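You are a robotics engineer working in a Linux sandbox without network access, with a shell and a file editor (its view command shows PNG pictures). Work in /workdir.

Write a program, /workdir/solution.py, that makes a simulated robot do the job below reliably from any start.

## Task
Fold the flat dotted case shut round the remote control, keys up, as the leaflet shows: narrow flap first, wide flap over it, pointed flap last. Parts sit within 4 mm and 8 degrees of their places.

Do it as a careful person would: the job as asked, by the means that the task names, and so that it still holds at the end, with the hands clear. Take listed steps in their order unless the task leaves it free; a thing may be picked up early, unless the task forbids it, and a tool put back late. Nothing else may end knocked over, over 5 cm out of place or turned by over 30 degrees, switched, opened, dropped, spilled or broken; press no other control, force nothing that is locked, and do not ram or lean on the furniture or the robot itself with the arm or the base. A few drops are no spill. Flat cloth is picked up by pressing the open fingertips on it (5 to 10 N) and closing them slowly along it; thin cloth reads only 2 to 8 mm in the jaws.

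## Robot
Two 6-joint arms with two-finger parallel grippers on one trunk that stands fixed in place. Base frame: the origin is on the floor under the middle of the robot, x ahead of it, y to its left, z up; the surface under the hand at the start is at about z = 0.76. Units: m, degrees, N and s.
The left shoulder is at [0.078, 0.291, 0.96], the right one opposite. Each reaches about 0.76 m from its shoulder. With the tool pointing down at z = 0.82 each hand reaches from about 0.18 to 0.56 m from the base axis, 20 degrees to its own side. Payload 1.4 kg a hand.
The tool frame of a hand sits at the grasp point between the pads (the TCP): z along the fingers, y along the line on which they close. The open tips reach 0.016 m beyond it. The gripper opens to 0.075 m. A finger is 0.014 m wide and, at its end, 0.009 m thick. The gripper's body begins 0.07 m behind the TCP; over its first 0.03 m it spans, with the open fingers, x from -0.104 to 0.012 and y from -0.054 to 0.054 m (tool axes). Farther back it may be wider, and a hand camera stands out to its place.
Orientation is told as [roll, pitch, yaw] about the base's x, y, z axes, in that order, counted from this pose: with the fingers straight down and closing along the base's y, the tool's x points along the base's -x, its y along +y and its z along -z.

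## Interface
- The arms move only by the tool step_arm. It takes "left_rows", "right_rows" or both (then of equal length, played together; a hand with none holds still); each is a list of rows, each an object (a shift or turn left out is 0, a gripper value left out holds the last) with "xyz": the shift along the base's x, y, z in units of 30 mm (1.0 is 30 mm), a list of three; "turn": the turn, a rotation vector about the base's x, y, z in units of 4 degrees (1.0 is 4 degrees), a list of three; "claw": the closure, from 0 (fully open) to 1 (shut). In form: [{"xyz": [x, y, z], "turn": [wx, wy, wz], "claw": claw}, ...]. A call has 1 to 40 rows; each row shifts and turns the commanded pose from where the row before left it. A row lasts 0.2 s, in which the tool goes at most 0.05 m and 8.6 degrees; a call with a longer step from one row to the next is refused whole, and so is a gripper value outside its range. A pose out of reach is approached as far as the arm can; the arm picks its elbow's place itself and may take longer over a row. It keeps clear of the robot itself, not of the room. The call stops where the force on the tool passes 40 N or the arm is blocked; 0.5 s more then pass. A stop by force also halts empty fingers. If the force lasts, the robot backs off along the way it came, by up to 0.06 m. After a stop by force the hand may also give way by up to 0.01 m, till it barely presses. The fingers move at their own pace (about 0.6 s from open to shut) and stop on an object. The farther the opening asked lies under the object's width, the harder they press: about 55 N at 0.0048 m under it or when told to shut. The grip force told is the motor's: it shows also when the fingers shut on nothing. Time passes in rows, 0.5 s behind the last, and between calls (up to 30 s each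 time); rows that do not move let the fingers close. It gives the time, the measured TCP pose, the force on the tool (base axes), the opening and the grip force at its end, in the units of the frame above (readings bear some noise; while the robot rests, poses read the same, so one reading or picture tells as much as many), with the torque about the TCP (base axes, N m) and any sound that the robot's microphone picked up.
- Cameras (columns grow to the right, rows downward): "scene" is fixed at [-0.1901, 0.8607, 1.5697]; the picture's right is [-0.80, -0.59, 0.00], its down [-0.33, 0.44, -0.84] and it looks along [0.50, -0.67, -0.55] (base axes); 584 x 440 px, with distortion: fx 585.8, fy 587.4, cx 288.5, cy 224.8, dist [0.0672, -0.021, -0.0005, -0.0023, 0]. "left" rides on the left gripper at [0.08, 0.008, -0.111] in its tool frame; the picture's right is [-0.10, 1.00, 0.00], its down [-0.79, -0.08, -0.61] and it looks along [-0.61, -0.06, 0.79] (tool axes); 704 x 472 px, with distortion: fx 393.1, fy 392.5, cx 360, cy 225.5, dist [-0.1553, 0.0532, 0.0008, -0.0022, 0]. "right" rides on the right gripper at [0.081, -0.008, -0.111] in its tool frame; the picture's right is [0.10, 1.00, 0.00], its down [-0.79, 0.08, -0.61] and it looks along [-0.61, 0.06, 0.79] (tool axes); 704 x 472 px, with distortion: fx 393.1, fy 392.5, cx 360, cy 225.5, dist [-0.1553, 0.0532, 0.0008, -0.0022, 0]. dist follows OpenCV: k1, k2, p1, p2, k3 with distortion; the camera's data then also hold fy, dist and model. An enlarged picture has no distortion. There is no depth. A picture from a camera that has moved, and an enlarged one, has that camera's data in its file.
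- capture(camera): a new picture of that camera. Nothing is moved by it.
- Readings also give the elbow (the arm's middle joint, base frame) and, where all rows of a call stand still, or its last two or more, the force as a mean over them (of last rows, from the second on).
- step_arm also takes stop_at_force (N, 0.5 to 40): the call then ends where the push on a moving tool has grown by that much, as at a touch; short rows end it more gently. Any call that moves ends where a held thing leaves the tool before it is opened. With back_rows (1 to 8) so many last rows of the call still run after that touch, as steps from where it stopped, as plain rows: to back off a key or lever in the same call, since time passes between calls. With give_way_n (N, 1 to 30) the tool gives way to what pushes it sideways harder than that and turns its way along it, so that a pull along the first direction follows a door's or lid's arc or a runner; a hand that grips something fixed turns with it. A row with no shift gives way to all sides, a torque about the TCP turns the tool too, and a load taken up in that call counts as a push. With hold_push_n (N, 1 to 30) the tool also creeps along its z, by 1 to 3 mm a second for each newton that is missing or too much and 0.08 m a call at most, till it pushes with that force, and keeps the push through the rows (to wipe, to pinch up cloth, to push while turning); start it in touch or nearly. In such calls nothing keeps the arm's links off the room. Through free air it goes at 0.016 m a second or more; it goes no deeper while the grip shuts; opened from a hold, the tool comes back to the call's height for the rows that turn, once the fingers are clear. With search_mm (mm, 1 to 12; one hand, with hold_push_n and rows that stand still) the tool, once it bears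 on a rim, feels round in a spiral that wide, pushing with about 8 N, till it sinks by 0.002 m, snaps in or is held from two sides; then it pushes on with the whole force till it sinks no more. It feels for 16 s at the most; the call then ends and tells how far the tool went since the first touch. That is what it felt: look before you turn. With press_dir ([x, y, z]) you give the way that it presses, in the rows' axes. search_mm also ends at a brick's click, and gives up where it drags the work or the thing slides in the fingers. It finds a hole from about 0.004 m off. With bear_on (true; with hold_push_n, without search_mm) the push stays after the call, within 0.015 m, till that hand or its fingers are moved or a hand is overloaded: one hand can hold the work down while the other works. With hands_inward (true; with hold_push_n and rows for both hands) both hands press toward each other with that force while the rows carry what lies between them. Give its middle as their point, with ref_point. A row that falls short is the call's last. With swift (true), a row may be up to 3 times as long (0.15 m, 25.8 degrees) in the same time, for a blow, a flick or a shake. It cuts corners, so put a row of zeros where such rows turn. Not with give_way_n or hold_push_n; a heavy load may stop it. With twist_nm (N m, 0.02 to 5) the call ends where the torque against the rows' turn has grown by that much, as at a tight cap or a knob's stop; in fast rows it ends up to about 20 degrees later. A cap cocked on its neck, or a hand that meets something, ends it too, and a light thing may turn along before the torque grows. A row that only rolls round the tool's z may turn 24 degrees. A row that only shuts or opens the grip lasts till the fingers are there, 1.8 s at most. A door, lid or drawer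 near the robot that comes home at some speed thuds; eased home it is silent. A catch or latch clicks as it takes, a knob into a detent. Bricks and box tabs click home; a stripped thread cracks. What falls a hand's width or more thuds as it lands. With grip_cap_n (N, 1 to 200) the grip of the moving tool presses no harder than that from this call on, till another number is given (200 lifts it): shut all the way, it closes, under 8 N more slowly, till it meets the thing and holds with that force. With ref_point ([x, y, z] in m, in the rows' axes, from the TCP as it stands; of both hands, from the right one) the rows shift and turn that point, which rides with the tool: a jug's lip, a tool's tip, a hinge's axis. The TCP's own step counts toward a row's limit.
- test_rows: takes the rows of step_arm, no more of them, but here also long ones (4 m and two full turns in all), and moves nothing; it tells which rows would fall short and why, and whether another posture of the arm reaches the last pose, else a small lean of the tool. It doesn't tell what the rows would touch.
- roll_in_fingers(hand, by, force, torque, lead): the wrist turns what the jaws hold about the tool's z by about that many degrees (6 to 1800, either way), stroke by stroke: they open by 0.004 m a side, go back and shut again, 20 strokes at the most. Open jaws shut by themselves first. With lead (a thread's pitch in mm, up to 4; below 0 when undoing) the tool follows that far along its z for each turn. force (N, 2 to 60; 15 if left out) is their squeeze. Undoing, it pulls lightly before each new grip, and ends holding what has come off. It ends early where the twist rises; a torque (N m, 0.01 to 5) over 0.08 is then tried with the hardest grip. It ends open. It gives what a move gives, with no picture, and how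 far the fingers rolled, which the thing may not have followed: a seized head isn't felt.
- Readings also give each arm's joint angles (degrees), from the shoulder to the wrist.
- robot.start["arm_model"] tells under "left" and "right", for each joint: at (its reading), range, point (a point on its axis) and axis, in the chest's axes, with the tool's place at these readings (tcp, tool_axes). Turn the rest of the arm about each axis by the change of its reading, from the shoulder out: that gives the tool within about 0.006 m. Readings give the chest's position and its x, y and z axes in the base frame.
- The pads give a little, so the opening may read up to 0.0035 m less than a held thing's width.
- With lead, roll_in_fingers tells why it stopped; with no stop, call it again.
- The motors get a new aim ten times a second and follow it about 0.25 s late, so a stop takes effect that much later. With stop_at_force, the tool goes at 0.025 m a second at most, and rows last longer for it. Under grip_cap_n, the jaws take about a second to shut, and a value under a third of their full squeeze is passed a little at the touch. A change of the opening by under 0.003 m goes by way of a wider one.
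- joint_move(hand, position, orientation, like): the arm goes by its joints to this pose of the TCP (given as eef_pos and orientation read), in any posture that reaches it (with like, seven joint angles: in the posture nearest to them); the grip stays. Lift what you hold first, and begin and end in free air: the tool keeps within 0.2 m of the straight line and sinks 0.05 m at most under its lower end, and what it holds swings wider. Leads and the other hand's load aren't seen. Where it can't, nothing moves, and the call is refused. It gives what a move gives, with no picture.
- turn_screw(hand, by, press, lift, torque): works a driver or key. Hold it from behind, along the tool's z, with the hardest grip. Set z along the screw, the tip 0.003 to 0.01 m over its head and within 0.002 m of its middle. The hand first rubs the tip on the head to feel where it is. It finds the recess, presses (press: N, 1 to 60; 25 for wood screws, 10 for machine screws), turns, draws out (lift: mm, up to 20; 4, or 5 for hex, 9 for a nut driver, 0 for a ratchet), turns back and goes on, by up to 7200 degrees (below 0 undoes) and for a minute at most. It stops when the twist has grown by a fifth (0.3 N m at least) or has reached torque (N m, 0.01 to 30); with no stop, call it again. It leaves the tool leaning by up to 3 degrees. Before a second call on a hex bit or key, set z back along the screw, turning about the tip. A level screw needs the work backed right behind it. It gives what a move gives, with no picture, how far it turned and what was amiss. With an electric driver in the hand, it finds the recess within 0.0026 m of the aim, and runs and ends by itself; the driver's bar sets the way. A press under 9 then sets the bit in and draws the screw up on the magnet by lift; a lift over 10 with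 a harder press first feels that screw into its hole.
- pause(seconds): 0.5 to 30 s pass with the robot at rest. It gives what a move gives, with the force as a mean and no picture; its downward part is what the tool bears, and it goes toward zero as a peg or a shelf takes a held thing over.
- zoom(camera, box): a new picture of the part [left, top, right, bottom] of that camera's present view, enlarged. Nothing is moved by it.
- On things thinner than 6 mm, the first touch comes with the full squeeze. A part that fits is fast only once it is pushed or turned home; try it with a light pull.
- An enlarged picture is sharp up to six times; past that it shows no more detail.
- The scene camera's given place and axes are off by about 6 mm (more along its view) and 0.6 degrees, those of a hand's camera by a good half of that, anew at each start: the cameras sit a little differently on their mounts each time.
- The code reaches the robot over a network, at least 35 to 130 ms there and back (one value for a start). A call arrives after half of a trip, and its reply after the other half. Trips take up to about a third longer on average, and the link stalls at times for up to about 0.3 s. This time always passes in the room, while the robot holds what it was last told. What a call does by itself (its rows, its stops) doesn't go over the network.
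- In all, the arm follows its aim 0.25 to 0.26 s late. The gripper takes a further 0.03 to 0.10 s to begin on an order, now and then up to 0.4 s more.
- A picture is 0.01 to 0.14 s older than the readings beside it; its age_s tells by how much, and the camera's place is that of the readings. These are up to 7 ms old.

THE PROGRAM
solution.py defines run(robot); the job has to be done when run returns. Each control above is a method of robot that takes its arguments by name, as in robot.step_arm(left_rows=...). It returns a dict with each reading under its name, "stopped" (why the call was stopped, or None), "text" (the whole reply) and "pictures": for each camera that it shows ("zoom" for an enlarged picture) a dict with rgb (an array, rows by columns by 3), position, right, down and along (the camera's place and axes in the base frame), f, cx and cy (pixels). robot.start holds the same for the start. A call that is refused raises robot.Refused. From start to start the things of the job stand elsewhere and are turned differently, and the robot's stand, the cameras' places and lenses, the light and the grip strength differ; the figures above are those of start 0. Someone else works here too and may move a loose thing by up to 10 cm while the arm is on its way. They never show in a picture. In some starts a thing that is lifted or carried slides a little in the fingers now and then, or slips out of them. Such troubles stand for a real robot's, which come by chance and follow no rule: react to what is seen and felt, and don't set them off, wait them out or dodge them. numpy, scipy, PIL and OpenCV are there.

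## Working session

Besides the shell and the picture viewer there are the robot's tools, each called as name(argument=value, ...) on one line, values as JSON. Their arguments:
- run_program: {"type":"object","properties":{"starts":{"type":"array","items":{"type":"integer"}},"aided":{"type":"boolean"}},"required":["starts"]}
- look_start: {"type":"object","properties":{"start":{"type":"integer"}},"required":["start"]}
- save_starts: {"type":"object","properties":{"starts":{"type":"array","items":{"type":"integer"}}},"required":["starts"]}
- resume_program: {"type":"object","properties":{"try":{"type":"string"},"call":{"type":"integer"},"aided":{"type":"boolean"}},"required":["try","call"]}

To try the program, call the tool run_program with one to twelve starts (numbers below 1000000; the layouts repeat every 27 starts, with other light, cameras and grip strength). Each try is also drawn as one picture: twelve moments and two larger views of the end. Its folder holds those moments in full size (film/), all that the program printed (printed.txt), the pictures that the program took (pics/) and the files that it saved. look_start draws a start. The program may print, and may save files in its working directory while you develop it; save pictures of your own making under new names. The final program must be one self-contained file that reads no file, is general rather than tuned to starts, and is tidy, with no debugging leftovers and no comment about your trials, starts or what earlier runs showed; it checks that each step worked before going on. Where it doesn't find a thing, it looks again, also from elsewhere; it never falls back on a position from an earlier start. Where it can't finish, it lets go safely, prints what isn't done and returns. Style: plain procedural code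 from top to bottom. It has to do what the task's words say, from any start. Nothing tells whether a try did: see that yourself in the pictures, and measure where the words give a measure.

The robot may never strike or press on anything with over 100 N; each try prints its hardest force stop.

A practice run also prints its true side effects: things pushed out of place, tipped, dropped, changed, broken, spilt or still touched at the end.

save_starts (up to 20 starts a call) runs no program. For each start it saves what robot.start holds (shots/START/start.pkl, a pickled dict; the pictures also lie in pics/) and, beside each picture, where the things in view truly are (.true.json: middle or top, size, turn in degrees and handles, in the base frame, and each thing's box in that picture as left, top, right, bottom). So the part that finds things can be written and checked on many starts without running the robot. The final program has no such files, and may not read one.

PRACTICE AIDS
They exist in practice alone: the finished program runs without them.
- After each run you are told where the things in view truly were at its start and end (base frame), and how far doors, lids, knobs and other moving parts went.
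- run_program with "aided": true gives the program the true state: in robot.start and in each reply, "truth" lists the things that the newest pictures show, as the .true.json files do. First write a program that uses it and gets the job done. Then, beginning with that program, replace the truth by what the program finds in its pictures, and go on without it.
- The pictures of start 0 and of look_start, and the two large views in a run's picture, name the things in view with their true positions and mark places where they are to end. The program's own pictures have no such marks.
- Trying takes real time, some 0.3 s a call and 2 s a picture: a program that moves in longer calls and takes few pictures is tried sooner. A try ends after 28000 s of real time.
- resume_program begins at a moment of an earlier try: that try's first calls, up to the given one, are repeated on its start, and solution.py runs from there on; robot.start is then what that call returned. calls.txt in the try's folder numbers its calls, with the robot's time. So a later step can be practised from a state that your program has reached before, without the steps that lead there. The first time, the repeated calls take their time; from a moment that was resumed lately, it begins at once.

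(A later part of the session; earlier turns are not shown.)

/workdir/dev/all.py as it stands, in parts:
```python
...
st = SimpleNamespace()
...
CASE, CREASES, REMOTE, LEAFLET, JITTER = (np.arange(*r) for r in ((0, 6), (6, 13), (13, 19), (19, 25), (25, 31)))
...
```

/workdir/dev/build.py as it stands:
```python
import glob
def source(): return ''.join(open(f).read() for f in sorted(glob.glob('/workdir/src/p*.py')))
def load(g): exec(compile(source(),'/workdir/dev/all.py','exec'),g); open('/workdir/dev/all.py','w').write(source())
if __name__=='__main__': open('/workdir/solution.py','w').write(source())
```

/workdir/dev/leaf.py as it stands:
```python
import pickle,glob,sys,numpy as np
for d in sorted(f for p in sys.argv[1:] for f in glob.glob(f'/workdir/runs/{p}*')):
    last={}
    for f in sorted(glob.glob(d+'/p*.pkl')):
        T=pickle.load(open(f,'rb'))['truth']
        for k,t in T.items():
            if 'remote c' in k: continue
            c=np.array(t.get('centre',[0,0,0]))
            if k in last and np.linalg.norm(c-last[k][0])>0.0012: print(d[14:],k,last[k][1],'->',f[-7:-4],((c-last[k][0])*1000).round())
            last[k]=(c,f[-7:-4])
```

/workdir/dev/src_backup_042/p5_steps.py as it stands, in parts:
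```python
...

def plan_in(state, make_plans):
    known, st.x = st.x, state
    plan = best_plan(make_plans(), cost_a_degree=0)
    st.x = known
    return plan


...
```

run_program(starts=[129,130,131,132,133,134], aided=true)

```text
start 129: the program ran to its end; ended at 861 s after 396 calls; force stops 0; side effects: none; picture: runs/043_start129/film.png
truly, at the start (base frame, m): red dotted remote case middle [0.512, -0.004, 0.762], turned -132.0 degrees; remote control middle [0.445, -0.23, 0.769], turned -164.0 degrees; presser foot middle [0.369, -0.567, 0.896], slid to 0.0022 (shut 0.0, open 0.011); thread tension nut middle [0.411, -0.566, 0.912], turned to 120.0 degrees (shut 0.0, open 240.0); presser foot lever middle [0.399, -0.6, 0.924], turned to -0.0 degrees (shut 0.0, open 70.0); sewing machine middle [0.259, -0.679, 0.913], turned to -0.0 degrees (shut 0.0, open 48.0); red dotted remote cover middle [0.396, -0.536, 0.831]; yellow striped lining middle [0.137, -0.399, 0.78]; pressing board middle [0.137, -0.393, 0.768], turned -135.0 degrees; bed latch middle [0.124, -0.659, 0.83], turned to 0.0 degrees (shut 0.0, open 90.0); sewing machine base middle [0.268, -0.658, 0.792], turned -135.0 degrees; remote case narrow flap middle [0.46, 0.043, 0.778], turned to 14.0 degrees (shut 90.0, open 0.0); remote case pointed flap middle [0.414, -0.111, 0.781], turned to 14.0 degrees (shut 90.0, open 0.0); remote case narrow side middle [0.483, 0.022, 0.765], turned to 13.8 degrees (shut 90.0, open 0.0); remote case head end middle [0.439, -0.084, 0.765], turned to 13.9 degrees (shut 90.0, open 0.0); remote case wide side middle [0.541, -0.031, 0.765], turned to 13.7 degrees (shut 90.0, open 0.0)
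truly, at the end (base frame, m): foot pressure screw middle [0.371, -0.568, 1.018], turned to 120.0 degrees (shut 0.0, open 240.0); needle bar middle [0.359, -0.556, 0.955], slid to 0.0 (shut -0.001, open 0.028); take-up lever middle [0.38, -0.572, 0.987], slid to 0.0 (shut -0.001, open 0.04); presser foot middle [0.369, -0.567, 0.896], slid to 0.0022 (shut 0.0, open 0.011); thread tension nut middle [0.411, -0.566, 0.912], turned to 120.0 degrees (shut 0.0, open 240.0); presser foot lever middle [0.399, -0.6, 0.924], turned to -0.0 degrees (shut 0.0, open 70.0); yellow striped lining middle [0.137, -0.399, 0.78]; pressing board middle [0.137, -0.393, 0.768], turned -135.0 degrees; red dotted remote cover middle [0.396, -0.536, 0.831]; sewing machine middle [0.259, -0.679, 0.913], turned to -0.0 degrees (shut 0.0, open 48.0); stitch length lever middle [0.161, -0.686, 0.908], slid to 0.027 (shut 0.0, open 0.041)
truly, parts that move: presser foot slides from 0 (shut) to 11 (open) mm: 2.2 at the start, 2.2 to 2.2 on the way, 2.2 at the end; thread tension nut turns from 0 (shut) to 240 (open) degrees: 120 at the start, 120 to 120 on the way, 120 at the end; presser foot lever turns from 0 (shut) to 70 (open) degrees: -0 at the start, -0 to -0 on the way, -0 at the end; sewing machine turns from 0 (shut) to 48 (open) degrees: -0 at the start, -0 to -0 on the way, -0 at the end; bed latch turns from 0 (shut) to 90 (open) degrees: 0 at the start, 0 to 0 on the way, 0 at the end; remote case narrow flap turns from 90 (shut) to 0 (open) degrees: 14 at the start, 12.8 to 97.5 on the way, 95.2 at the end; remote case pointed flap turns from 90 (shut) to 0 (open) degrees: 14 at the start, 12.7 to 89.8 on the way, 89.8 at the end; remote case narrow side turns from 90 (shut) to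 0 (open) degrees: 13.8 at the start, -0.1 to 91.8 on the way, 88.6 at the end
The case is shut.

start 130: the program ran to its end; ended at 868 s after 407 calls; force stops 0; side effects: none; picture: runs/043_start130/film.png
truly, at the start (base frame, m): red dotted remote case middle [0.478, 0.055, 0.762], turned 29.0 degrees; remote control middle [0.607, -0.2, 0.769], turned 132.0 degrees; remote case wide flap middle [0.44, 0.124, 0.78], turned to 13.9 degrees (shut 90.0, open 0.0); remote case short end middle [0.385, 0.003, 0.765], turned to 14.0 degrees (shut 90.0, open 0.0); remote case wide side middle [0.459, 0.09, 0.765], turned to 12.7 degrees (shut 90.0, open 0.0); yellow striped lining middle [0.167, -0.299, 0.78]; pressing board middle [0.166, -0.293, 0.768], turned -135.0 degrees; remote case narrow side middle [0.497, 0.022, 0.764], turned to 13.1 degrees (shut 90.0, open 0.0); remote case narrow flap middle [0.512, -0.005, 0.777], turned to 13.9 degrees (shut 90.0, open 0.0); needle bar middle [0.394, -0.45, 0.955], slid to 0.0 (shut -0.001, open 0.028); foot pressure screw middle [0.406, -0.462, 1.018], turned to 120.0 degrees (shut 0.0, open 240.0); remote case head end middle [0.573, 0.108, 0.765], turned to 13.5 degrees (shut 90.0, open 0.0); presser foot middle [0.404, -0.461, 0.896], slid to 0.0022 (shut 0.0, open 0.011); red dotted remote cover middle [0.432, -0.43, 0.831]; remote case pointed flap middle [0.605, 0.126, 0.78], turned to 14.0 degrees (shut 90.0, open 0.0); sewing machine middle [0.294, -0.573, 0.913], turned to -0.0 degrees (shut 0.0, open 48.0)
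truly, at the end (base frame, m): foot pressure screw middle [0.406, -0.462, 1.018], turned to 120.0 degrees (shut 0.0, open 240.0); needle bar middle [0.394, -0.45, 0.955], slid to 0.0 (shut -0.001, open 0.028); red thread spool middle [0.241, -0.609, 1.033], turned -135.0 degrees; presser foot middle [0.404, -0.461, 0.896], slid to 0.0022 (shut 0.0, open 0.011); bobbin winder middle [0.187, -0.635, 1.026], slid to -0.0 (shut 0.0, open 0.006); sewing machine middle [0.294, -0.573, 0.913], turned to -0.0 degrees (shut 0.0, open 48.0); stitch length lever middle [0.196, -0.58, 0.908], slid to 0.027 (shut 0.0, open 0.041); winder spindle shaft middle [0.191, -0.657, 1.036], turned to -0.0 degrees (shut 0.0, open 360.0); red dotted remote cover middle [0.432, -0.43, 0.831]; yellow striped lining middle [0.167, -0.299, 0.78]; hand wheel middle [0.175, -0.674, 0.978], turned to 0.0 degrees (shut 0.0, open 360.0); bed latch middle [0.159, -0.553, 0.83], turned to 0.0 degrees (shut 0.0, open 90.0); pressing board middle [0.166, -0.293, 0.768], turned -135.0 degrees; sewing machine base middle [0.304, -0.552, 0.792], turned -135.0 degrees
truly, parts that move: remote case wide flap turns from 90 (shut) to 0 (open) degrees: 13.9 at the start, 13.2 to 88.9 on the way, 88.9 at the end; remote case short end turns from 90 (shut) to 0 (open) degrees: 14 at the start, 11.6 to 91.2 on the way, 90.6 at the end; remote case wide side turns from 90 (shut) to 0 (open) degrees: 12.7 at the start, 0.6 to 94.1 on the way, 91.6 at the end; remote case narrow side turns from 90 (shut) to 0 (open) degrees: 13.1 at the start, 10.1 to 90.7 on the way, 90.7 at the end; remote case narrow flap turns from 90 (shut) to 0 (open) degrees: 13.9 at the start, 13.7 to 94.2 on the way, 93.1 at the end; needle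 bar slides from -1 (shut) to 28 (open) mm: 0 at the start, 0 to 0 on the way, 0 at the end; foot pressure screw turns from 0 (shut) to 240 (open) degrees: 120 at the start, 120 to 120 on the way, 120 at the end; remote case head end turns from 90 (shut) to 0 (open) degrees: 13.5 at the start, 6.3 to 91.2 on the way, 91 at the end
The case is shut.

start 131: the program ran to its end; ended at 706 s after 315 calls; force stops 0; side effects: none; picture: runs/043_start131/film.png
truly, at the start (base frame, m): red dotted remote case middle [0.462, 0.016, 0.762], turned -120.0 degrees; remote control middle [0.442, -0.286, 0.769], turned -177.0 degrees; remote case pointed flap middle [0.389, -0.11, 0.78], turned to 14.0 degrees (shut 90.0, open 0.0); remote case head end middle [0.408, -0.078, 0.765], turned to 13.5 degrees (shut 90.0, open 0.0); remote case wide flap middle [0.53, -0.024, 0.78], turned to 13.9 degrees (shut 90.0, open 0.0); remote case narrow flap middle [0.402, 0.051, 0.777], turned to 13.9 degrees (shut 90.0, open 0.0); remote case wide side middle [0.497, -0.005, 0.765], turned to 12.7 degrees (shut 90.0, open 0.0); remote case narrow side middle [0.429, 0.035, 0.764], turned to 13.1 degrees (shut 90.0, open 0.0); red dotted remote cover middle [0.361, -0.572, 0.831]; presser foot middle [0.334, -0.602, 0.896], slid to 0.0022 (shut 0.0, open 0.011); remote case short end middle [0.516, 0.108, 0.765], turned to 14.0 degrees (shut 90.0, open 0.0); yellow striped lining middle [0.07, -0.464, 0.78]; pressing board middle [0.069, -0.458, 0.768], turned -135.0 degrees; leaflet middle [0.734, -0.079, 0.893], turned -130.0 degrees
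truly, at the end (base frame, m): foot pressure screw middle [0.335, -0.603, 1.018], turned to 120.0 degrees (shut 0.0, open 240.0); needle bar middle [0.323, -0.592, 0.955], slid to 0.0 (shut -0.001, open 0.028); take-up lever middle [0.345, -0.607, 0.987], slid to 0.0 (shut -0.001, open 0.04); presser foot middle [0.334, -0.602, 0.896], slid to 0.0022 (shut 0.0, open 0.011); thread tension nut middle [0.376, -0.601, 0.912], turned to 120.0 degrees (shut 0.0, open 240.0); red dotted remote cover middle [0.361, -0.572, 0.831]; yellow striped lining middle [0.07, -0.464, 0.78]; pressing board middle [0.069, -0.458, 0.768], turned -135.0 degrees; red thread spool middle [0.17, -0.75, 1.033], turned -135.0 degrees; sewing machine middle [0.223, -0.714, 0.913], turned to -0.0 degrees (shut 0.0, open 48.0); stitch length lever middle [0.126, -0.721, 0.908], slid to 0.027 (shut 0.0, open 0.041)
truly, parts that move: remote case pointed flap turns from 90 (shut) to 0 (open) degrees: 14 at the start, 12.7 to 89.5 on the way, 89.4 at the end; remote case head end turns from 90 (shut) to 0 (open) degrees: 13.5 at the start, 3 to 91.2 on the way, 91.1 at the end; remote case wide flap turns from 90 (shut) to 0 (open) degrees: 13.9 at the start, 13.1 to 89.8 on the way, 89.7 at the end; remote case narrow flap turns from 90 (shut) to 0 (open) degrees: 13.9 at the start, 13.6 to 94.6 on the way, 93.7 at the end; remote case wide side turns from 90 (shut) to 0 (open) degrees: 12.7 at the start, 1.4 to 98 on the way, 90.7 at the end; remote case narrow side turns from 90 (shut) to 0 (open) degrees: 13.1 at the start, 7.8 to 90.1 on the way, 90.1 at the end; presser foot slides from 0 (shut) to 11 (open) mm: 2.2 at the start, 2.2 to 2.2 on the way, 2.2 at the end; remote case short end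 turns from 90 (shut) to 0 (open) degrees: 14 at the start, 13.7 to 91.2 on the way, 90.6 at the end
The case is shut.

start 132: the program ran to its end; ended at 802 s after 352 calls; force stops 0; side effects: none; picture: runs/043_start132/film.png
truly, at the start (base frame, m): red dotted remote case middle [0.49, 0.018, 0.762], turned 58.0 degrees; remote control middle [0.427, -0.319, 0.769], turned -112.0 degrees; remote case short end middle [0.433, -0.072, 0.765], turned to 14.0 degrees (shut 90.0, open 0.0); remote case wide flap middle [0.423, 0.059, 0.78], turned to 13.9 degrees (shut 90.0, open 0.0); remote case wide side middle [0.455, 0.039, 0.765], turned to 12.7 degrees (shut 90.0, open 0.0); remote case narrow flap middle [0.548, -0.019, 0.777], turned to 13.9 degrees (shut 90.0, open 0.0); remote case narrow side middle [0.522, -0.002, 0.764], turned to 13.1 degrees (shut 90.0, open 0.0); yellow striped lining middle [0.096, -0.441, 0.78]; pressing board middle [0.095, -0.435, 0.768], turned -135.0 degrees; red dotted remote cover middle [0.361, -0.572, 0.831]; presser foot middle [0.334, -0.602, 0.896], slid to 0.0022 (shut 0.0, open 0.011); presser foot lever middle [0.363, -0.635, 0.924], turned to -0.0 degrees (shut 0.0, open 70.0); remote case pointed flap middle [0.567, 0.141, 0.78], turned to 14.0 degrees (shut 90.0, open 0.0); leaflet middle [0.718, -0.062, 0.893], turned -143.0 degrees
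truly, at the end (base frame, m): foot pressure screw middle [0.335, -0.603, 1.018], turned to 120.0 degrees (shut 0.0, open 240.0); needle bar middle [0.323, -0.592, 0.955], slid to 0.0 (shut -0.001, open 0.028); take-up lever middle [0.345, -0.607, 0.987], slid to 0.0 (shut -0.001, open 0.04); presser foot middle [0.334, -0.602, 0.896], slid to 0.0022 (shut 0.0, open 0.011); thread tension nut middle [0.376, -0.601, 0.912], turned to 120.0 degrees (shut 0.0, open 240.0); presser foot lever middle [0.363, -0.635, 0.924], turned to -0.0 degrees (shut 0.0, open 70.0); yellow striped lining middle [0.096, -0.441, 0.78]; pressing board middle [0.095, -0.435, 0.768], turned -135.0 degrees; red dotted remote cover middle [0.361, -0.572, 0.831]; sewing machine middle [0.223, -0.714, 0.913], turned to -0.0 degrees (shut 0.0, open 48.0); stitch length lever middle [0.126, -0.721, 0.908], slid to 0.027 (shut 0.0, open 0.041)
truly, parts that move: remote case short end turns from 90 (shut) to 0 (open) degrees: 14 at the start, 12.7 to 91.2 on the way, 90.6 at the end; remote case wide flap turns from 90 (shut) to 0 (open) degrees: 13.9 at the start, 11.8 to 88.5 on the way, 88.4 at the end; remote case wide side turns from 90 (shut) to 0 (open) degrees: 12.7 at the start, -0 to 93.6 on the way, 92 at the end; remote case narrow flap turns from 90 (shut) to 0 (open) degrees: 13.9 at the start, 13.3 to 93.1 on the way, 93.1 at the end; remote case narrow side turns from 90 (shut) to 0 (open) degrees: 13.1 at the start, -0.2 to 89.1 on the way, 89.1 at the end; presser foot slides from 0 (shut) to 11 (open) mm: 2.2 at the start, 2.2 to 2.2 on the way, 2.2 at the end; presser foot lever turns from 0 (shut) to 70 (open) degrees: -0 at the start, -0 to -0 on the way, -0 at the end; remote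 case pointed flap turns from 90 (shut) to 0 (open) degrees: 14 at the start, 12.6 to 89.4 on the way, 89.3 at the end
The case is shut.

start 133: the program ran to its end; ended at 830 s after 356 calls; force stops 0; side effects: none; picture: runs/043_start133/film.png
truly, at the start (base frame, m): red dotted remote case middle [0.484, -0.003, 0.762], turned 56.0 degrees; remote control middle [0.561, -0.341, 0.769], turned -118.0 degrees; needle bar middle [0.359, -0.556, 0.955], slid to 0.0 (shut -0.001, open 0.028); foot pressure screw middle [0.371, -0.568, 1.018], turned to 120.0 degrees (shut 0.0, open 240.0); presser foot middle [0.369, -0.567, 0.896], slid to 0.0022 (shut 0.0, open 0.011); sewing machine middle [0.259, -0.679, 0.913], turned to -0.0 degrees (shut 0.0, open 48.0); bobbin winder middle [0.152, -0.741, 1.026], slid to -0.0 (shut 0.0, open 0.006); red dotted remote cover middle [0.396, -0.536, 0.831]; bed latch middle [0.124, -0.659, 0.83], turned to 0.0 degrees (shut 0.0, open 90.0); yellow striped lining middle [0.131, -0.405, 0.78]; pressing board middle [0.131, -0.4, 0.768], turned -135.0 degrees; sewing machine base middle [0.268, -0.658, 0.792], turned -135.0 degrees; hand wheel middle [0.139, -0.78, 0.978], turned to 0.0 degrees (shut 0.0, open 360.0); accessory box lid middle [0.12, -0.796, 0.827], turned to -0.0 degrees (shut 0.0, open 125.0); remote case wide flap middle [0.419, 0.041, 0.78], turned to 13.9 degrees (shut 90.0, open 0.0); remote case pointed flap middle [0.565, 0.117, 0.78], turned to 14.0 degrees (shut 90.0, open 0.0)
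truly, at the end (base frame, m): foot pressure screw middle [0.371, -0.568, 1.018], turned to 120.0 degrees (shut 0.0, open 240.0); needle bar middle [0.359, -0.556, 0.955], slid to 0.0 (shut -0.001, open 0.028); presser foot middle [0.369, -0.567, 0.896], slid to 0.0022 (shut 0.0, open 0.011); thread tension nut middle [0.411, -0.566, 0.912], turned to 120.0 degrees (shut 0.0, open 240.0); yellow striped lining middle [0.131, -0.405, 0.78]; red thread spool middle [0.206, -0.715, 1.033], turned -135.0 degrees; pressing board middle [0.131, -0.4, 0.768], turned -135.0 degrees; red dotted remote cover middle [0.396, -0.536, 0.831]; sewing machine middle [0.259, -0.679, 0.913], turned to -0.0 degrees (shut 0.0, open 48.0); stitch length lever middle [0.161, -0.686, 0.908], slid to 0.027 (shut 0.0, open 0.041); bobbin winder middle [0.152, -0.741, 1.026], slid to -0.0 (shut 0.0, open 0.006); remote case short end middle [0.319, -0.136, 0.776], turned to 90.5 degrees (shut 90.0, open 0.0); bed latch middle [0.124, -0.659, 0.83], turned to 0.0 degrees (shut 0.0, open 90.0)
truly, parts that move: needle bar slides from -1 (shut) to 28 (open) mm: 0 at the start, 0 to 0 on the way, 0 at the end; foot pressure screw turns from 0 (shut) to 240 (open) degrees: 120 at the start, 120 to 120 on the way, 120 at the end; presser foot slides from 0 (shut) to 11 (open) mm: 2.2 at the start, 2.2 to 2.2 on the way, 2.2 at the end; sewing machine turns from 0 (shut) to 48 (open) degrees: -0 at the start, -0 to -0 on the way, -0 at the end; bobbin winder slides from 0 (shut) to 6 (open) mm: -0 at the start, -0 to -0 on the way, -0 at the end; bed latch turns from 0 (shut) to 90 (open) degrees: 0 at the start, 0 to 0 on the way, 0 at the end; hand wheel turns from 0 (shut) to 360 (open) degrees: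 0 at the start, 0 to 0 on the way, 0 at the end; accessory box lid turns from 0 (shut) to 125 (open) degrees: -0 at the start, -0 to -0 on the way, -0 at the end
The case is shut.

start 134: the program ran to its end; ended at 899 s after 396 calls; force stops 0; side effects: none; picture: runs/043_start134/film.png
truly, at the start (base frame, m): red dotted remote case middle [0.419, 0.127, 0.762], turned -63.0 degrees; remote control middle [0.632, -0.13, 0.769], turned 179.0 degrees; remote case narrow flap middle [0.357, 0.095, 0.778], turned to 14.0 degrees (shut 90.0, open 0.0); remote case short end middle [0.37, 0.221, 0.765], turned to 14.0 degrees (shut 90.0, open 0.0); remote case narrow side middle [0.385, 0.109, 0.765], turned to 13.8 degrees (shut 90.0, open 0.0); remote case wide side middle [0.455, 0.145, 0.765], turned to 13.7 degrees (shut 90.0, open 0.0); remote case wide flap middle [0.488, 0.162, 0.781], turned to 14.0 degrees (shut 90.0, open 0.0); yellow striped lining middle [0.481, -0.501, 0.78]; pressing board middle [0.476, -0.497, 0.768], turned -91.0 degrees; remote case head end middle [0.469, 0.031, 0.765], turned to 13.9 degrees (shut 90.0, open 0.0); remote case pointed flap middle [0.486, -0.002, 0.781], turned to 14.0 degrees (shut 90.0, open 0.0); leaflet middle [0.68, 0.207, 0.893], turned -91.0 degrees
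truly, at the end (base frame, m): red dotted remote case middle [0.43, 0.041, 0.762], turned -137.0 degrees
truly, parts that move: remote case narrow flap turns from 90 (shut) to 0 (open) degrees: 14 at the start, 13.7 to 96.2 on the way, 94.4 at the end; remote case short end turns from 90 (shut) to 0 (open) degrees: 14 at the start, 13.5 to 91.2 on the way, 90.5 at the end; remote case narrow side turns from 90 (shut) to 0 (open) degrees: 13.8 at the start, 0 to 89.4 on the way, 89.4 at the end; remote case wide side turns from 90 (shut) to 0 (open) degrees: 13.7 at the start, -0.1 to 95.5 on the way, 92.2 at the end; remote case wide flap turns from 90 (shut) to 0 (open) degrees: 14 at the start, 10.9 to 88.2 on the way, 88.2 at the end; remote case head end turns from 90 (shut) to 0 (open) degrees: 13.9 at the start, 5.5 to 91.2 on the way, 90.3 at the end; remote case pointed flap turns from 90 (shut) to 0 (open) degrees: 14 at the start, 12.6 to 90.3 on the way, 90.3 at the end; needle bar slides from -1 (shut) to 28 (open) mm: 0 at the start, 0 to 0 on the way, 0 at the end
The case is shut.
```

```bash
cd /workdir; dev/S 043; python3 dev/near.py 043; python3 dev/leaf.py 043
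```

```text
043_start129 #360 1098s choos drag CR:-3,-1,4,0 CR:1,0,4,0 pNF:0/70 cNF:47/61 pWF:-0/63 cWF:65/24 pWS:80/24 pWS:82/24 pWS:82/24 pWS:85/24 pNS:90/61 pNF:86/98 pWF:93/88 sq:88/95/92/89 pSE:69 pSE:91 pPF:6/68 cPF:64/45 pHE:91/45 pPF:91/90
   END T 89 95 91 89 91 91 90 c 466,36,762,-140,t0 r 1,1,4,0,t0 | E 88 94 89 90 92 88 91 c 458,27,218 r 1.0,-0.9,3.0,-0.2
043_start130 #382 1135s ?r rake choos drag CR:1,1,4,0 pNF:13/62 cNF:42/64 pWF:1/72 cWF:71/16 pWS:81/18 pWS:81/18 pWS:85/18 pWS:85/18 pWS:86/18 pWS:88/18 pNS:82/65 pNS:90/65 pNF:90/94 pWF:94/86 sq:91/93/92/88 pSE:42 pSE:91 pPF:6/67 cPF:52/57 pHE:90/57 pPF:91/90
   END T 91 93 92 89 91 91 90 c 418,56,762,45,t0 r 1,1,4,0,t0 | E 90 93 90 89 90 92 90 c 407,55,45 r 1.2,1.3,3.2,-0.4
043_start131 #295 932s choos drag ?r CR:156,292,1,54 pNF:9/64 cNF:47/60 pWF:2/74 cWF:64/25 cWF:73/14 pWS:84/14 pNS:88/60 pNF:89/95 pWF:98/82 pWF:98/82 sq:90/94/91/90 pSE:64 pSE:91 pPF:3/72 cPF:56/53 pHE:91/53 pPF:91/89
   END T 90 94 91 90 91 91 89 c 453,28,762,-141,t0 r 1,0,4,0,t0 | E 91 92 87 94 90 91 89 c 454,38,220 r 0.9,-0.3,3.0,0.0
043_start132 #326 1043s ?r ?r choos drag ?r CR:-198,-346,1,-63 CR:2,-1,4,0 pNF:0/62 cNF:53/56 pWF:0/72 cWF:75/12 pWS:83/15 pWS:83/15 pWS:86/15 pNS:88/56 pNF:88/91 pWF:93/87 sq:89/92/93/88 pSE:62 pSE:91 pPF:10/64 cPF:58/50 pHE:91/50 pPF:91/89
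   END T 89 93 92 88 91 91 89 c 399,-3,762,38,t0 r 2,-1,4,-1,t0 | E 89 91 89 89 87 92 89 c 399,-1,39 r 2.4,-0.7,3.2,-0.1
043_start133 #335 1141s ?l ?r choos drag CR:-2,-0,4,0 CR:3,-1,4,0 CR:-1,0,4,0 pNF:0/62 cNF:61/49 pWF:-0/70 cWF:66/22 pWS:89/29 pNS:84/50 pNS:86/50 cWF:87/9 pNF:87/92 pWF:100/80 sq:94/89/90/91 pSE:60 pSE:91 pPF:4/71 cPF:46/63 pHE:91/63 pPF:91/90
   END T 94 89 90 90 90 91 90 c 379,-65,762,50,t0 r -1,1,4,-1,t0 | E 91 92 90 90 89 90 90 c 371,-60,51 r -0.5,-0.3,3.3,-0.5
043_start134 #366 1201s ?l rake ?r choos drag rake ?r rake rake ?r CR:-0,1,4,0 CR:1,0,4,0 pNF:0/71 cNF:42/67 pWF:-0/68 cWF:70/18 pWS:89/24 pNS:86/67 pNF:88/96 pWF:95/85 sq:89/95/93/87 pSE:56 pSE:91 pPF:6/68 cPF:64/45 pHE:91/45 pPF:90/90
   END T 89 94 92 88 90 90 90 c 430,41,762,-137,t0 r 1,0,4,0,t0 | E 89 94 89 92 91 90 91 c 433,54,225 r 1.9,-0.2,3.0,-0.1
043_start129 L21 leaf: 28@106:glide/glide 28@107:settle/nudge | tall: 14@3:go_to/swing | low:  |
043_start130 L22 leaf: 29@41:go_to/swing 29@43:glide/glide | tall:  | low: 8@69:w/carry_ 8@70:glide/glide |
043_start131 L23 leaf: 27@47:w/carry_ 27@48:glide/glide | tall:  | low:  |
043_start132 L24 leaf: 11@58:glide/glide 20@38:glide/glide | tall:  | low: 12@53:glide/glide 12@54:settle/nudge |
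043_start133 L25 leaf: 22@53:glide/glide | tall: 29@3:go_to/swing | low:  |
043_start134 L26 leaf:  | tall:  | low:  |
```

View /workdir/runs/043_start133/film.png

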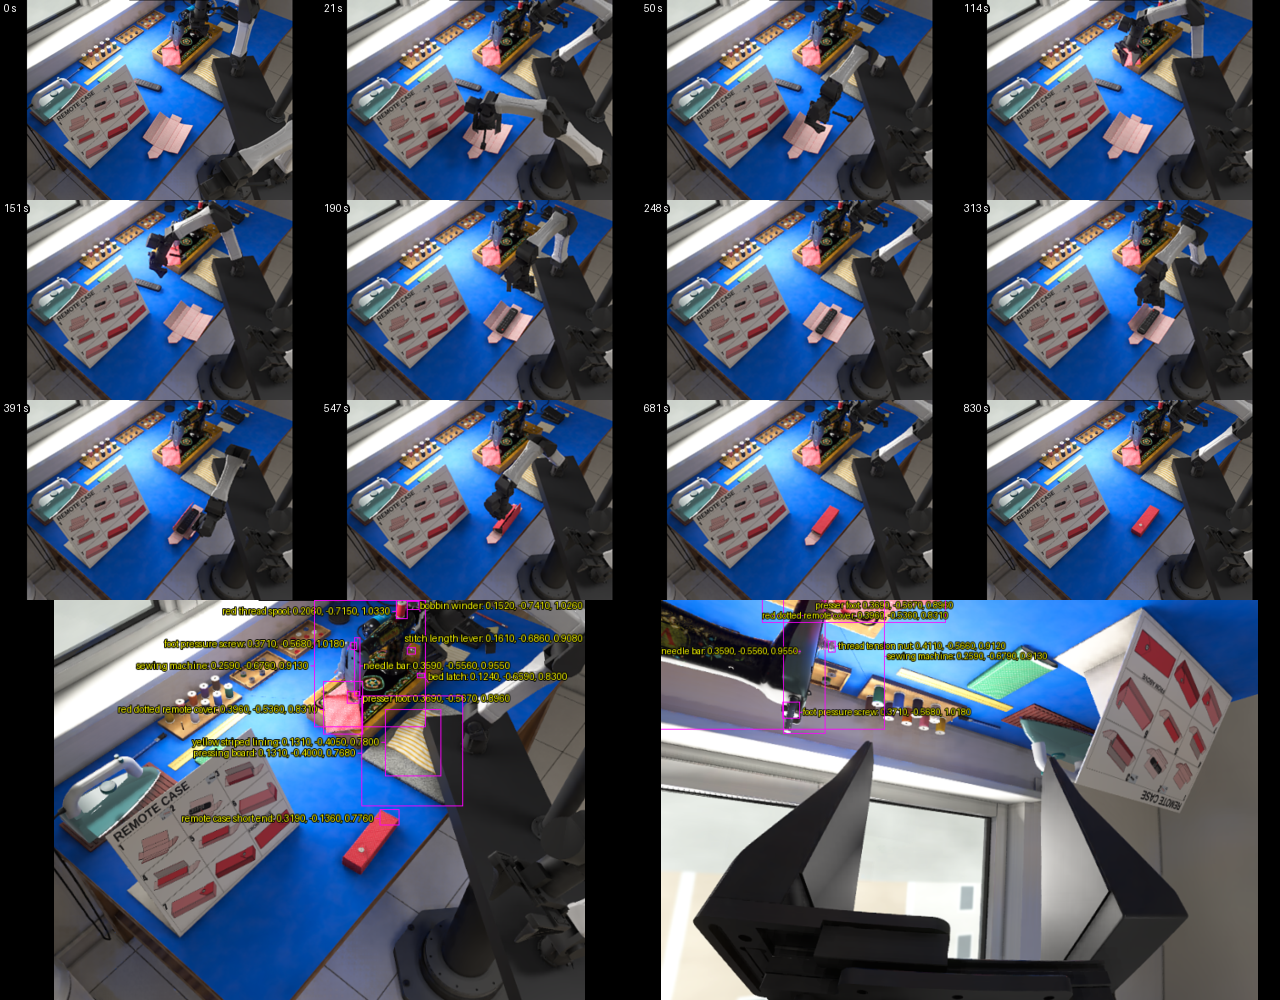

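```bash
cd /workdir; grep -n "" runs/043_start132/log.txt | sed -n '/carry_remote/,/> push/p' | cut -c1-200 | head -50
```

```text
59:#46 t237 > carry_remote
60:  #47 r 11 T 12 14 8 14 13 13 14 c 389,-17,762,41,t0 r -198,-346,1,-63,t0 F [-0.  0.  0.] w 65.7
61:#48 case r None  mis 0.00 f1 E 12 14 9 13 13 13 14 c 388,-14,42 r -168.6,-253.5,0.5,116.4 | T 12 14 8 14 13 13 14 c 389,-17,762,41,t0 r -198,-346,1,-63,t0
62:#48 remote r False   f7 E 12 14 9 13 13 13 14 c 388,-14,42 r -168.6,-253.5,0.5,116.4 | T 12 14 8 14 13 13 14 c 389,-17,762,41,t0 r -198,-346,1,-63,t0
63:#48 t247 > look_at_remote
64:  #49 r 6 T 12 14 8 14 13 13 14 c 389,-17,762,41,t0 r -198,-346,1,-63,t0 F [-0.  0. -0.] w 74.6
65:#50 case r None  mis 0.00 f1 E 12 14 9 13 13 13 14 c 388,-14,42 r -168.6,-253.5,0.5,116.4 | T 12 14 8 14 13 13 14 c 389,-17,762,41,t0 r -198,-346,1,-63,t0
66:#50 remote r True 0.87 n34  f7 E 12 14 9 13 13 13 14 c 388,-14,42 r -196.6,-346.9,0.6,116.3 | T 12 14 8 14 13 13 14 c 389,-17,762,41,t0 r -198,-346,1,-63,t0
67:  #51 r 8 T 12 14 8 14 13 13 14 c 389,-17,762,41,t0 r -198,-346,1,-63,t0 F [2. 1. 0.] w 65.6
68:#52 case r None   f1 E 12 14 9 13 13 13 14 c 388,-14,42 r -196.6,-346.9,0.6,116.3 | T 12 14 8 14 13 13 14 c 389,-17,762,41,t0 r -198,-346,1,-63,t0
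69:#52 remote r True 0.88 n35  f1 E 12 14 9 13 13 13 14 c 388,-15,42 r -196.7,-347.3,0.5,116.4 | T 12 14 8 14 13 13 14 c 389,-17,762,41,t0 r -198,-346,1,-63,t0
70:   plan pick up the remote: right ease 0.69 cost 2.05 q [-14.  34. 110.  13.  93.   8.]
71:  #53 r 12 T 12 14 8 14 13 13 14 c 389,-17,762,41,t0 r -198,-346,1,-63,t0 F [-0. -1.  2.] w 65.6
72:     ~miss [-0.4019  1.9576  0.4074]
73:  #54 r 2 T 12 14 8 14 13 13 14 c 389,-17,762,41,t0 r -198,-346,1,-63,t0 F [ 1. -1. -0.] w 65.6
74:     ~ [ 1.1421 -0.2281  1.0305] 0.7
75:  #55 r 2 T 12 14 8 14 13 13 14 c 389,-17,762,41,t0 r -198,-346,1,-63,t0 F [-0. -1.  1.] w 65.6
76:     ~ [ 1.2199 -0.4281  0.9259] 0.6
77:  #56 r 2 T 12 14 8 14 13 13 14 c 389,-17,762,41,t0 r -198,-346,1,-63,t0 F [0. 0. 0.] w 65.6
78:     ~ [ 1.0776 -0.4396  0.8271] 0.6
79:  #57 r 5 T 12 14 8 14 13 13 14 c 389,-17,762,41,t0 r -196,-346,-0,-63,t0 F [ 1. -1.  0.] w 45.4
80:  #58 r 40 T 12 14 8 14 13 13 14 c 389,-17,762,41,t0 r -48,-81,59,-64,t2 F [-1. -1. -1.] w 45.4
81:  #59 r 27 T 12 14 8 14 13 13 14 c 389,-17,762,41,t0 r -3,1,57,0,t2 F [ 0. -0. -1.] w 45.4
82:     ~miss [-3.7683 -0.6157 -3.9628]
83:  #60 r 8 T 12 14 8 14 13 13 14 c 389,-17,762,41,t0 r -4,1,15,0,t2 F [-0.  1. -1.] w 45.4
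84:     ~miss [-4.4896 -0.5518 -3.4879]
85:  #62 r 5 T 12 14 8 14 13 13 14 c 389,-17,762,41,t0 r -2,-1,7,0,t2 F [-1. -0. -0.] w 45.4
86:     ~miss [-2.9563 -0.7076 -1.5088]
87:  #63 r 2 T 12 14 8 14 13 13 14 c 389,-17,762,41,t0 r 5,-0,9,0,t1 F [ 0. -0.  0.] w 45.4
88:     ~ [ 3.3683 -0.0371  2.1453] 0.9
89:  #64 r 2 T 12 14 8 14 13 13 14 c 389,-17,762,41,t0 r 3,-1,7,0,t1 F [-0.  0. -1.] w 45.4
90:     ~ [ 1.3519 -0.317   0.7831] 0.6
91:  #65 r 2 T 12 14 8 14 13 13 14 c 389,-17,762,41,t0 r 2,-1,7,0,t2 F [-0.  0. -1.] w 45.4
92:     ~ [ 0.2579 -0.352   0.7554] 0.4
93:  #66 r 2 T 12 14 8 14 13 13 14 c 389,-17,762,41,t0 r 2,-1,4,0,t0 F [-1. -0.  0.] w 58.5
94:  #67 r 6 T 12 14 8 14 13 13 14 c 389,-17,762,41,t0 r 2,-1,4,0,t0 F [ 1.  1. -1.] w 58.5
95:     ~miss [-0.0866  0.4259 -0.5416]
96:#67 t302 > look_at_remote
97:  #68 r 5 T 12 14 8 14 13 13 14 c 389,-17,762,41,t0 r 2,-1,4,0,t0 F [ 1.  1. -1.] w 75.4
98:#69 case r True 0.94 n165 mis 0.02 f2 E 12 14 10 13 13 13 14 c 388,-15,42 r 0.0,-1.1,3.1,179.8 | T 12 14 8 14 13 13 14 c 389,-17,762,41,t0 r 2,-1,4,0,t0
99:#69 remote r True 1.00 n56  f1 E 12 13 10 13 13 13 14 c 388,-15,42 r 1.8,-0.9,2.8,-179.9 | T 12 14 8 14 13 13 14 c 389,-17,762,41,t0 r 2,-1,4,0,t0
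100:#69 t308 > carry_remote
101:  #70 r 14 T 12 14 8 14 13 13 14 c 389,-17,762,41,t0 r 2,-1,4,0,t0 F [ 0.  1. -1.] w 75.4
102:  #71 l 17 T 12 14 8 14 13 13 14 c 389,-17,762,41,t0 r 2,-1,4,0,t0 F [-1.  1. -0.] w 66.1
103:#72 case l True 0.94 n101 mis 0.01 f2 E 12 13 9 13 13 13 14 c 388,-15,42 r 1.8,-0.9,2.8,-179.9 | T 12 14 8 14 13 13 14 c 389,-17,762,41,t0 r 2,-1,4,0,t0
104:#72 remote l True 0.98 n43  f1 E 12 13 9 13 13 13 14 c 388,-15,42 r 1.9,-0.8,2.7,-179.9 | T 12 14 8 14 13 13 14 c 389,-17,762,41,t0 r 2,-1,4,0,t0
105:   plan pick up the remote: left ease 1.00 cost 0.31 q [38. 52. 74. 53. 90. 80.]
106:  #73 l 12 T 7 14 7 14 13 13 14 c 389,-17,762,41,t0 r 2,-1,4,0,t0 F [-0. -0.  1.] w 66.1
107:     ~miss [ 2.0237  1.1712 -0.0129]
108:  #74 l 2 T 4 14 5 14 13 13 14 c 389,-17,762,41,t0 r 2,-1,4,0,t0 F [ 0. -1.  0.] w 66.1
```

```bash
cd /workdir; python3 dev/build.py; cp solution.py dev/final_044.py; wc solution.py; python3 -m pyflakes solution.py 2>&1 | head; python3 -c "import ast;ast.parse(open('solution.py').read())"; grep -n -i -E "open\(|pickle|import |truth|debug|start [0-9]|trial|print\(|sleep|time\." solution.py; grep -n "#" solution.py; awk 'length>120' solution.py | wc -l; cat src/p2_vision.py | head -150
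```

```text
 1826 10642 81423 solution.py
python3.13: No module named pyflakes
7:from itertools import product
8:from types import SimpleNamespace
10:import cv2
11:import numpy as np
12:from numpy.linalg import norm
13:from scipy.spatial import ConvexHull
14:from scipy.spatial.transform import Rotation
1279:    """Corners of a path of side angle and flap elevation on which only one of the two creases turns at a time."""
1562:TRIALS = [(BENT, lambda: carry_plans(POINTED_FLAP, 55, [110, 100])),
1581:    for creases, make_plans in TRIALS:
1815:            print("Setback:", setback)
1826:    print("Not done: " + ", ".join(step.__name__.replace("_", " ") for step in steps) if steps else "The case is shut.")
23:# ---------------------------------------------------------------- geometry
55:# ---------------------------------------------------------------- the arms
110:# ---------------------------------------------------------------- what is estimated
145:# ---------------------------------------------------------------- the things as solids
266:# ---------------------------------------------------------------- pictures
617:# ---------------------------------------------------------------- the free part of the table
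660:# ---------------------------------------------------------------- moving
796:# ---------------------------------------------------------------- keeping clear
951:# ---------------------------------------------------------------- looking
1189:# ---------------------------------------------------------------- folding
1357:# ---------------------------------------------------------------- moving the case and the remote
1559:# ---------------------------------------------------------------- choosing where to work
1613:# ---------------------------------------------------------------- the job
0
# ---------------------------------------------------------------- pictures

SHADE = np.array([[10, 80, 190], [215, 180, 175], [165, 35, 45], [45, 45, 45], [190, 190, 190.0]])
CONTRAST = np.zeros((5, 5, 3))
for (one, two), weights in {(TABLE, PINK): (1, 0, -1), (TABLE, RED): (1, 0, -1), (TABLE, BLACK): (1, 0, -1),
                            (TABLE, PAPER): (1, 0, -1), (PINK, RED): (1, -1.25, 0), (BLACK, PINK): (1, 0, 0),
                            (BLACK, RED): (1, -1, 0)}.items():
    CONTRAST[one, two], CONTRAST[two, one] = weights, -np.array(weights)

FINGER_HULLS = [[(0.007, 0, 0.016), (-0.009, 0, 0.016), (0.007, 0.003, 0.016), (-0.009, 0.003, 0.016),
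                 (0.008, 0, -0.014), (-0.03, 0, -0.014), (0.008, 0.007, -0.014), (-0.03, 0.007, -0.014)],
                [(0.008, 0, -0.014), (-0.03, 0, -0.014), (0.008, 0.007, -0.014), (-0.03, 0.007, -0.014),
                 (0.009, 0, -0.066), (-0.085, 0, -0.066), (0.009, 0.029, -0.066), (-0.085, 0.029, -0.066)]]
FINGER_EDGES = [((4.9, 2.74, 16), (7, 6.32, -13.9), 14), ((7, 6.32, -13.9), (7, 21.4, -50), 14),
                ((-52.7, 0, -50), (-26.7, 0, -10), 10), ((-26.7, 0, -10), (-7.5, 0, 16), 8),
                ((-7.5, 0, 16), (4.9, 0, 16), 5), ((4.9, 0, 16), (4.9, 2.74, 16), 1)]


def camera_pose(pic, x):
    """Where the camera truly was, by the estimate x."""
    R = pic.axes @ spin(x[MOUNT[pic.name][3:]])
    eye = pic.eye + pic.axes @ x[MOUNT[pic.name][:3]]
    if pic.name in SIDE:
        p, tool = forward(pic.name, pic.q + x[OFFSET[pic.name]] + x[SAG[pic.name]] * pic.torques)
        turn = tool @ pic.tool[1].T
        eye, R = p + turn @ (eye - pic.tool[0]), turn @ R
    return eye + x[JITTER[:3]], R @ spin(x[JITTER[3:]])


def project(pic, camera, points):
    local = (points - camera[0]) @ camera[1]
    a, b = (local[:, :2] / np.maximum(local[:, 2:], 0.01)).clip(-1.6, 1.6).T
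    k1, k2, p1, p2, k3 = pic.dist
    r = a * a + b * b
    gain = 1 + r * (k1 + r * (k2 + r * k3))
    return np.c_[a * gain + 2 * p1 * a * b + p2 * (r + 2 * a * a),
                 b * gain + p1 * (r + 2 * b * b) + 2 * p2 * a * b] * pic.f + pic.c


def sample(image, uv):
    flat = uv.reshape(len(uv), -1, 2).astype(np.float32)
    values = cv2.remap(image, flat[..., 0], flat[..., 1], cv2.INTER_LINEAR)
    return values.reshape(uv.shape[:-1] + image.shape[2:])


def in_view(pic, uv):
    return sample(pic.clear, uv) > 0.99


def fixed_camera(pic, x):
    """The camera's pose in the frame of its hand."""
    p, R = pic.tool
    return (pic.eye + pic.axes @ x[MOUNT[pic.name][:3]] - p) @ R, R.T @ pic.axes @ spin(x[MOUNT[pic.name][3:]])


def blank_fingers(pic):
    hulls = [(np.array(hull) + Y * pic.opening / 2) * [1, s, 1] for hull in FINGER_HULLS for s in (1, -1)]
    hulls.append(np.array(list(product((0.012, -0.1), (-0.056, 0.056), (-0.058, -0.085)))))
    mask = np.zeros(pic.rgb.shape[:2], np.uint8)
    for hull in hulls:
        cv2.fillConvexPoly(mask, cv2.convexHull(project(pic, fixed_camera(pic, st.x), hull).astype(np.int32)), 1)
    grow = 2 * int(4 + 4000 * spread(MOUNT[pic.name][0])) + 1
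    pic.clear[cv2.dilate(mask, np.ones((grow, grow), np.uint8)) > 0] = 0


def soft(value):
    return 0.5 + 0.5 * np.tanh(value)


def picture_from(name, data, reply):
    pic = SimpleNamespace(name=name, eye=np.array(data["position"]), dist=data.get("dist", np.zeros(5)),
                          axes=np.array([data["right"], data["down"], data["along"]]).T,
                          f=np.array([data["f"], data.get("fy", data["f"])]), c=np.array([data["cx"], data["cy"]]),
                          rgb=cv2.GaussianBlur(data["rgb"].astype(np.float32), (0, 0), 0.7))
    pic.clear = np.zeros(pic.rgb.shape[:2], np.float32)
    pic.clear[4:-4, 4:-4] = 1
    r, g, b = cv2.GaussianBlur(pic.rgb, (0, 0), 1.0).transpose(2, 0, 1)
    cyan = (2 * g + b) / 3
    pic.blue = soft(((cyan - r) / (cyan + r + 20) / np.clip(0.37 - b / 700, 0.034, 0.15) - 1) / 0.45)
    pic.redness = (r - g) / (r + g + 20)
    pic.red = soft((pic.redness - 0.3) / 0.08) * soft(((r - b) / (r + b + 20) - 0.1) / 0.08)
    pic.light = np.maximum(pic.blue, np.clip(r / 170, 0, 1))
    if name in SIDE:
        pic.q = read_joints(name, reply)
        pic.tool, pic.torques = forward(name, pic.q), weight_torques(name, pic.q)
        pic.opening = reply[name + "_grip_width"]
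        blank_fingers(pic)
    assume(JITTER, 0, [0.0005] * 3 + [0.12] * 3)
    return pic


def read_joints(hand, reply):
    q = inverse(hand, np.array(reply[hand + "_eef_pos"]), euler(reply[hand + "_orientation"]) @ DOWNWARD)
    return np.delete(reply[hand + "_joint angles"], 2) if q is None else q


def edge_points(pic, x, parts):
    """The points on the outlines of these solids at which the picture should show an edge or a crease line."""
    poses, camera = frames(x), camera_pose(pic, x)
    owner = np.concatenate([np.full(len(SOLIDS[part].points), part) for part in parts])
    local, way = np.vstack([SOLIDS[part].points for part in parts]), np.vstack([SOLIDS[part].ways for part in parts])
    line = (owner > BASE) & (owner <= POINTED_FLAP) & (local[:, 0] == 0) & (local[:, 2] > 0)
    local[line, 0] = SKIN * np.tan(np.radians(x[crease(owner[line])]) / 2)
    points = placed(poses, owner, local)
    tangent = placed(poses, owner, local + way) - points
    distance = norm(points - camera[0], axis=1)
    ray = (points - camera[0]) / distance[:, None]
    aside = np.cross(ray, tangent)
    aside /= norm(aside, axis=1)[:, None] * pic.f[0]
    colour, depth, _ = cast(camera[0], np.vstack([ray + aside * k for k in (-3.5, -0.6, 0.6, 3.5)]), poses,
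                           {*st.present, *parts})
    far, near, near_other, far_other = colour.reshape(4, -1)
    weights = CONTRAST[far, far_other]
    rise = lambda one, two: ((SHADE[two] - SHADE[one]) * weights).sum(1)
    step = (rise(near, near_other) > 0.5 * rise(far, far_other)) & ~line
    line &= (far == PINK) & (far_other == PINK)
    weights[line] = CONTRAST[PINK, RED]
    uv = project(pic, camera, points)
    along = project(pic, camera, points + tangent / 2) - project(pic, camera, points - tangent / 2)
    normal = along[:, ::-1] * [-1, 1] / (norm(along, axis=1)[:, None] + 1e-9)
    normal *= np.sign(((project(pic, camera, points + aside * distance[:, None]) - uv) * normal).sum(1))[:, None]
    keep = (step | line) & (depth.reshape(4, -1)[1:3].min(0) > distance - 0.003)
    keep &= (ray @ camera[1][:, 2] > 0.55) & in_view(pic, uv)
    return SimpleNamespace(owner=owner[keep], local=local[keep], uv=uv[keep], along=along[keep], normal=normal[keep],
                           weights=weights[keep], line=line[keep])


def best_offsets(score, liking):
    """For each row the place of the best peak, counted from the middle, and its liking."""
    k = liking[:, 1:-1].argmax(1) + 1
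    rows = np.arange(len(k))
    before, top, after = score[rows, k - 1], score[rows, k], score[rows, k + 1]
    fine = np.clip((after - before) / (2 * (2 * top - before - after) + 1e-6), -0.5, 0.5)
    return k - score.shape[1] // 2 + fine, liking[rows, k] * (top >= before) * (top >= after)


def find_edges(pic, edges, reach):
    offsets = np.arange(-reach - 3, reach + 4)
    grid = (edges.uv[:, None, None] + offsets[None, :, None, None] * edges.normal[:, None, None]
            + np.linspace(-0.5, 0.5, 9)[None, None, :, None] * edges.along[:, None, None])
    rgb = sample(pic.rgb, grid)
    value = (rgb * edges.weights[:, None, None]).sum(3)
    level = rgb.max(3).mean(2)
    rise = np.median(value[:, 4:-2] - value[:, 2:-4], axis=2)
    ridge = np.sort(value[:, 3:-3] - (value[:, :-6] + value[:, 6:]) / 2, axis=2)[:, :, 2]
    score = np.where(edges.line[:, None], ridge, rise) * in_view(pic, grid[:, 3:-3, 4])
    level = np.maximum(level[:, :-6], level[:, 6:]) + 15
    shift, strength = best_offsets(score, score / level * np.exp(-0.5 * (offsets[3:-3] / reach) ** 2))
    return shift, strength > 0.04
```

```bash
cd /workdir; sed -i 's/\bTRIALS = \[/HARDEST = [/; s/in TRIALS:/in HARDEST:/' src/p5_steps.py
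python3 - <<'E'
import re
p='src/p5_steps.py'; s=open(p).read()
a=s.index('HARDEST = ['); b=s.index('def plan_in')
s=s[:a]+s[a:b].replace('\n          (','\n           (')+s[b:]
open(p,'w').write(s)
p='src/p6_main.py'; s=open(p).read()
old='''    print("Not done: " + ", ".join(step.__name__.replace("_", " ") for step in steps) if steps else "The case is shut.")'''
new='''    if steps:
        print("Not done: " + ", ".join(step.__name__.replace("_", " ") for step in steps))
    else:
        print("The case is shut. As last seen, the folds are off by up to %.0f degrees and the remote by %.1f mm."
              % (abs(st.x[CREASES] - 90).max(), 1000 * norm(st.x[REMOTE[:2]])))'''
assert old in s; open(p,'w').write(s.replace(old,new))
E
python3 dev/build.py; cp solution.py dev/final_044.py; python3 -c "import solution"; grep -n -A8 "^HARDEST" solution.py; tail -16 solution.py; awk 'length>120' solution.py | wc -l; rm -rf __pycache__
```

```text
1562:HARDEST = [(BENT, lambda: carry_plans(POINTED_FLAP, 55, [110, 100])),
1563-           (FLAT, lambda: push_plans(WIDE_FLAP, 74, 0.012)),
1564-           (FLAT, lambda: push_plans(NARROW_FLAP, 74, 0.012)),
1565-           (FLAT, lambda: push_plans(POINTED_FLAP, 74, 0.012)),
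1566-           (FLAT, lambda: push_plans(SHORT_END, 94, 0.005)),
1567-           (BENT, lambda: carry_plans(WIDE_FLAP, 80, [88, 96])),
1568-           (BENT, lambda: carry_plans(NARROW_FLAP, 55, [110, 100]))]
1569-
1570-
            print("Setback:", setback)
            let_go()
    return False


def run(robot):
    start_up(robot)
    steps = [survey, bring_remote_in_reach, place_case, lay_remote, stand_sides, shut_narrow_flap, shut_wide_flap,
             stand_ends, shut_pointed_flap, check_shut, clear_hands]
    while steps and carry_out(steps[0]):
        steps.pop(0)
    if steps:
        print("Not done: " + ", ".join(step.__name__.replace("_", " ") for step in steps))
    else:
        print("The case is shut. As last seen, the folds are off by up to %.0f degrees and the remote by %.1f mm."
              % (abs(st.x[CREASES] - 90).max(), 1000 * norm(st.x[REMOTE[:2]])))
0
```

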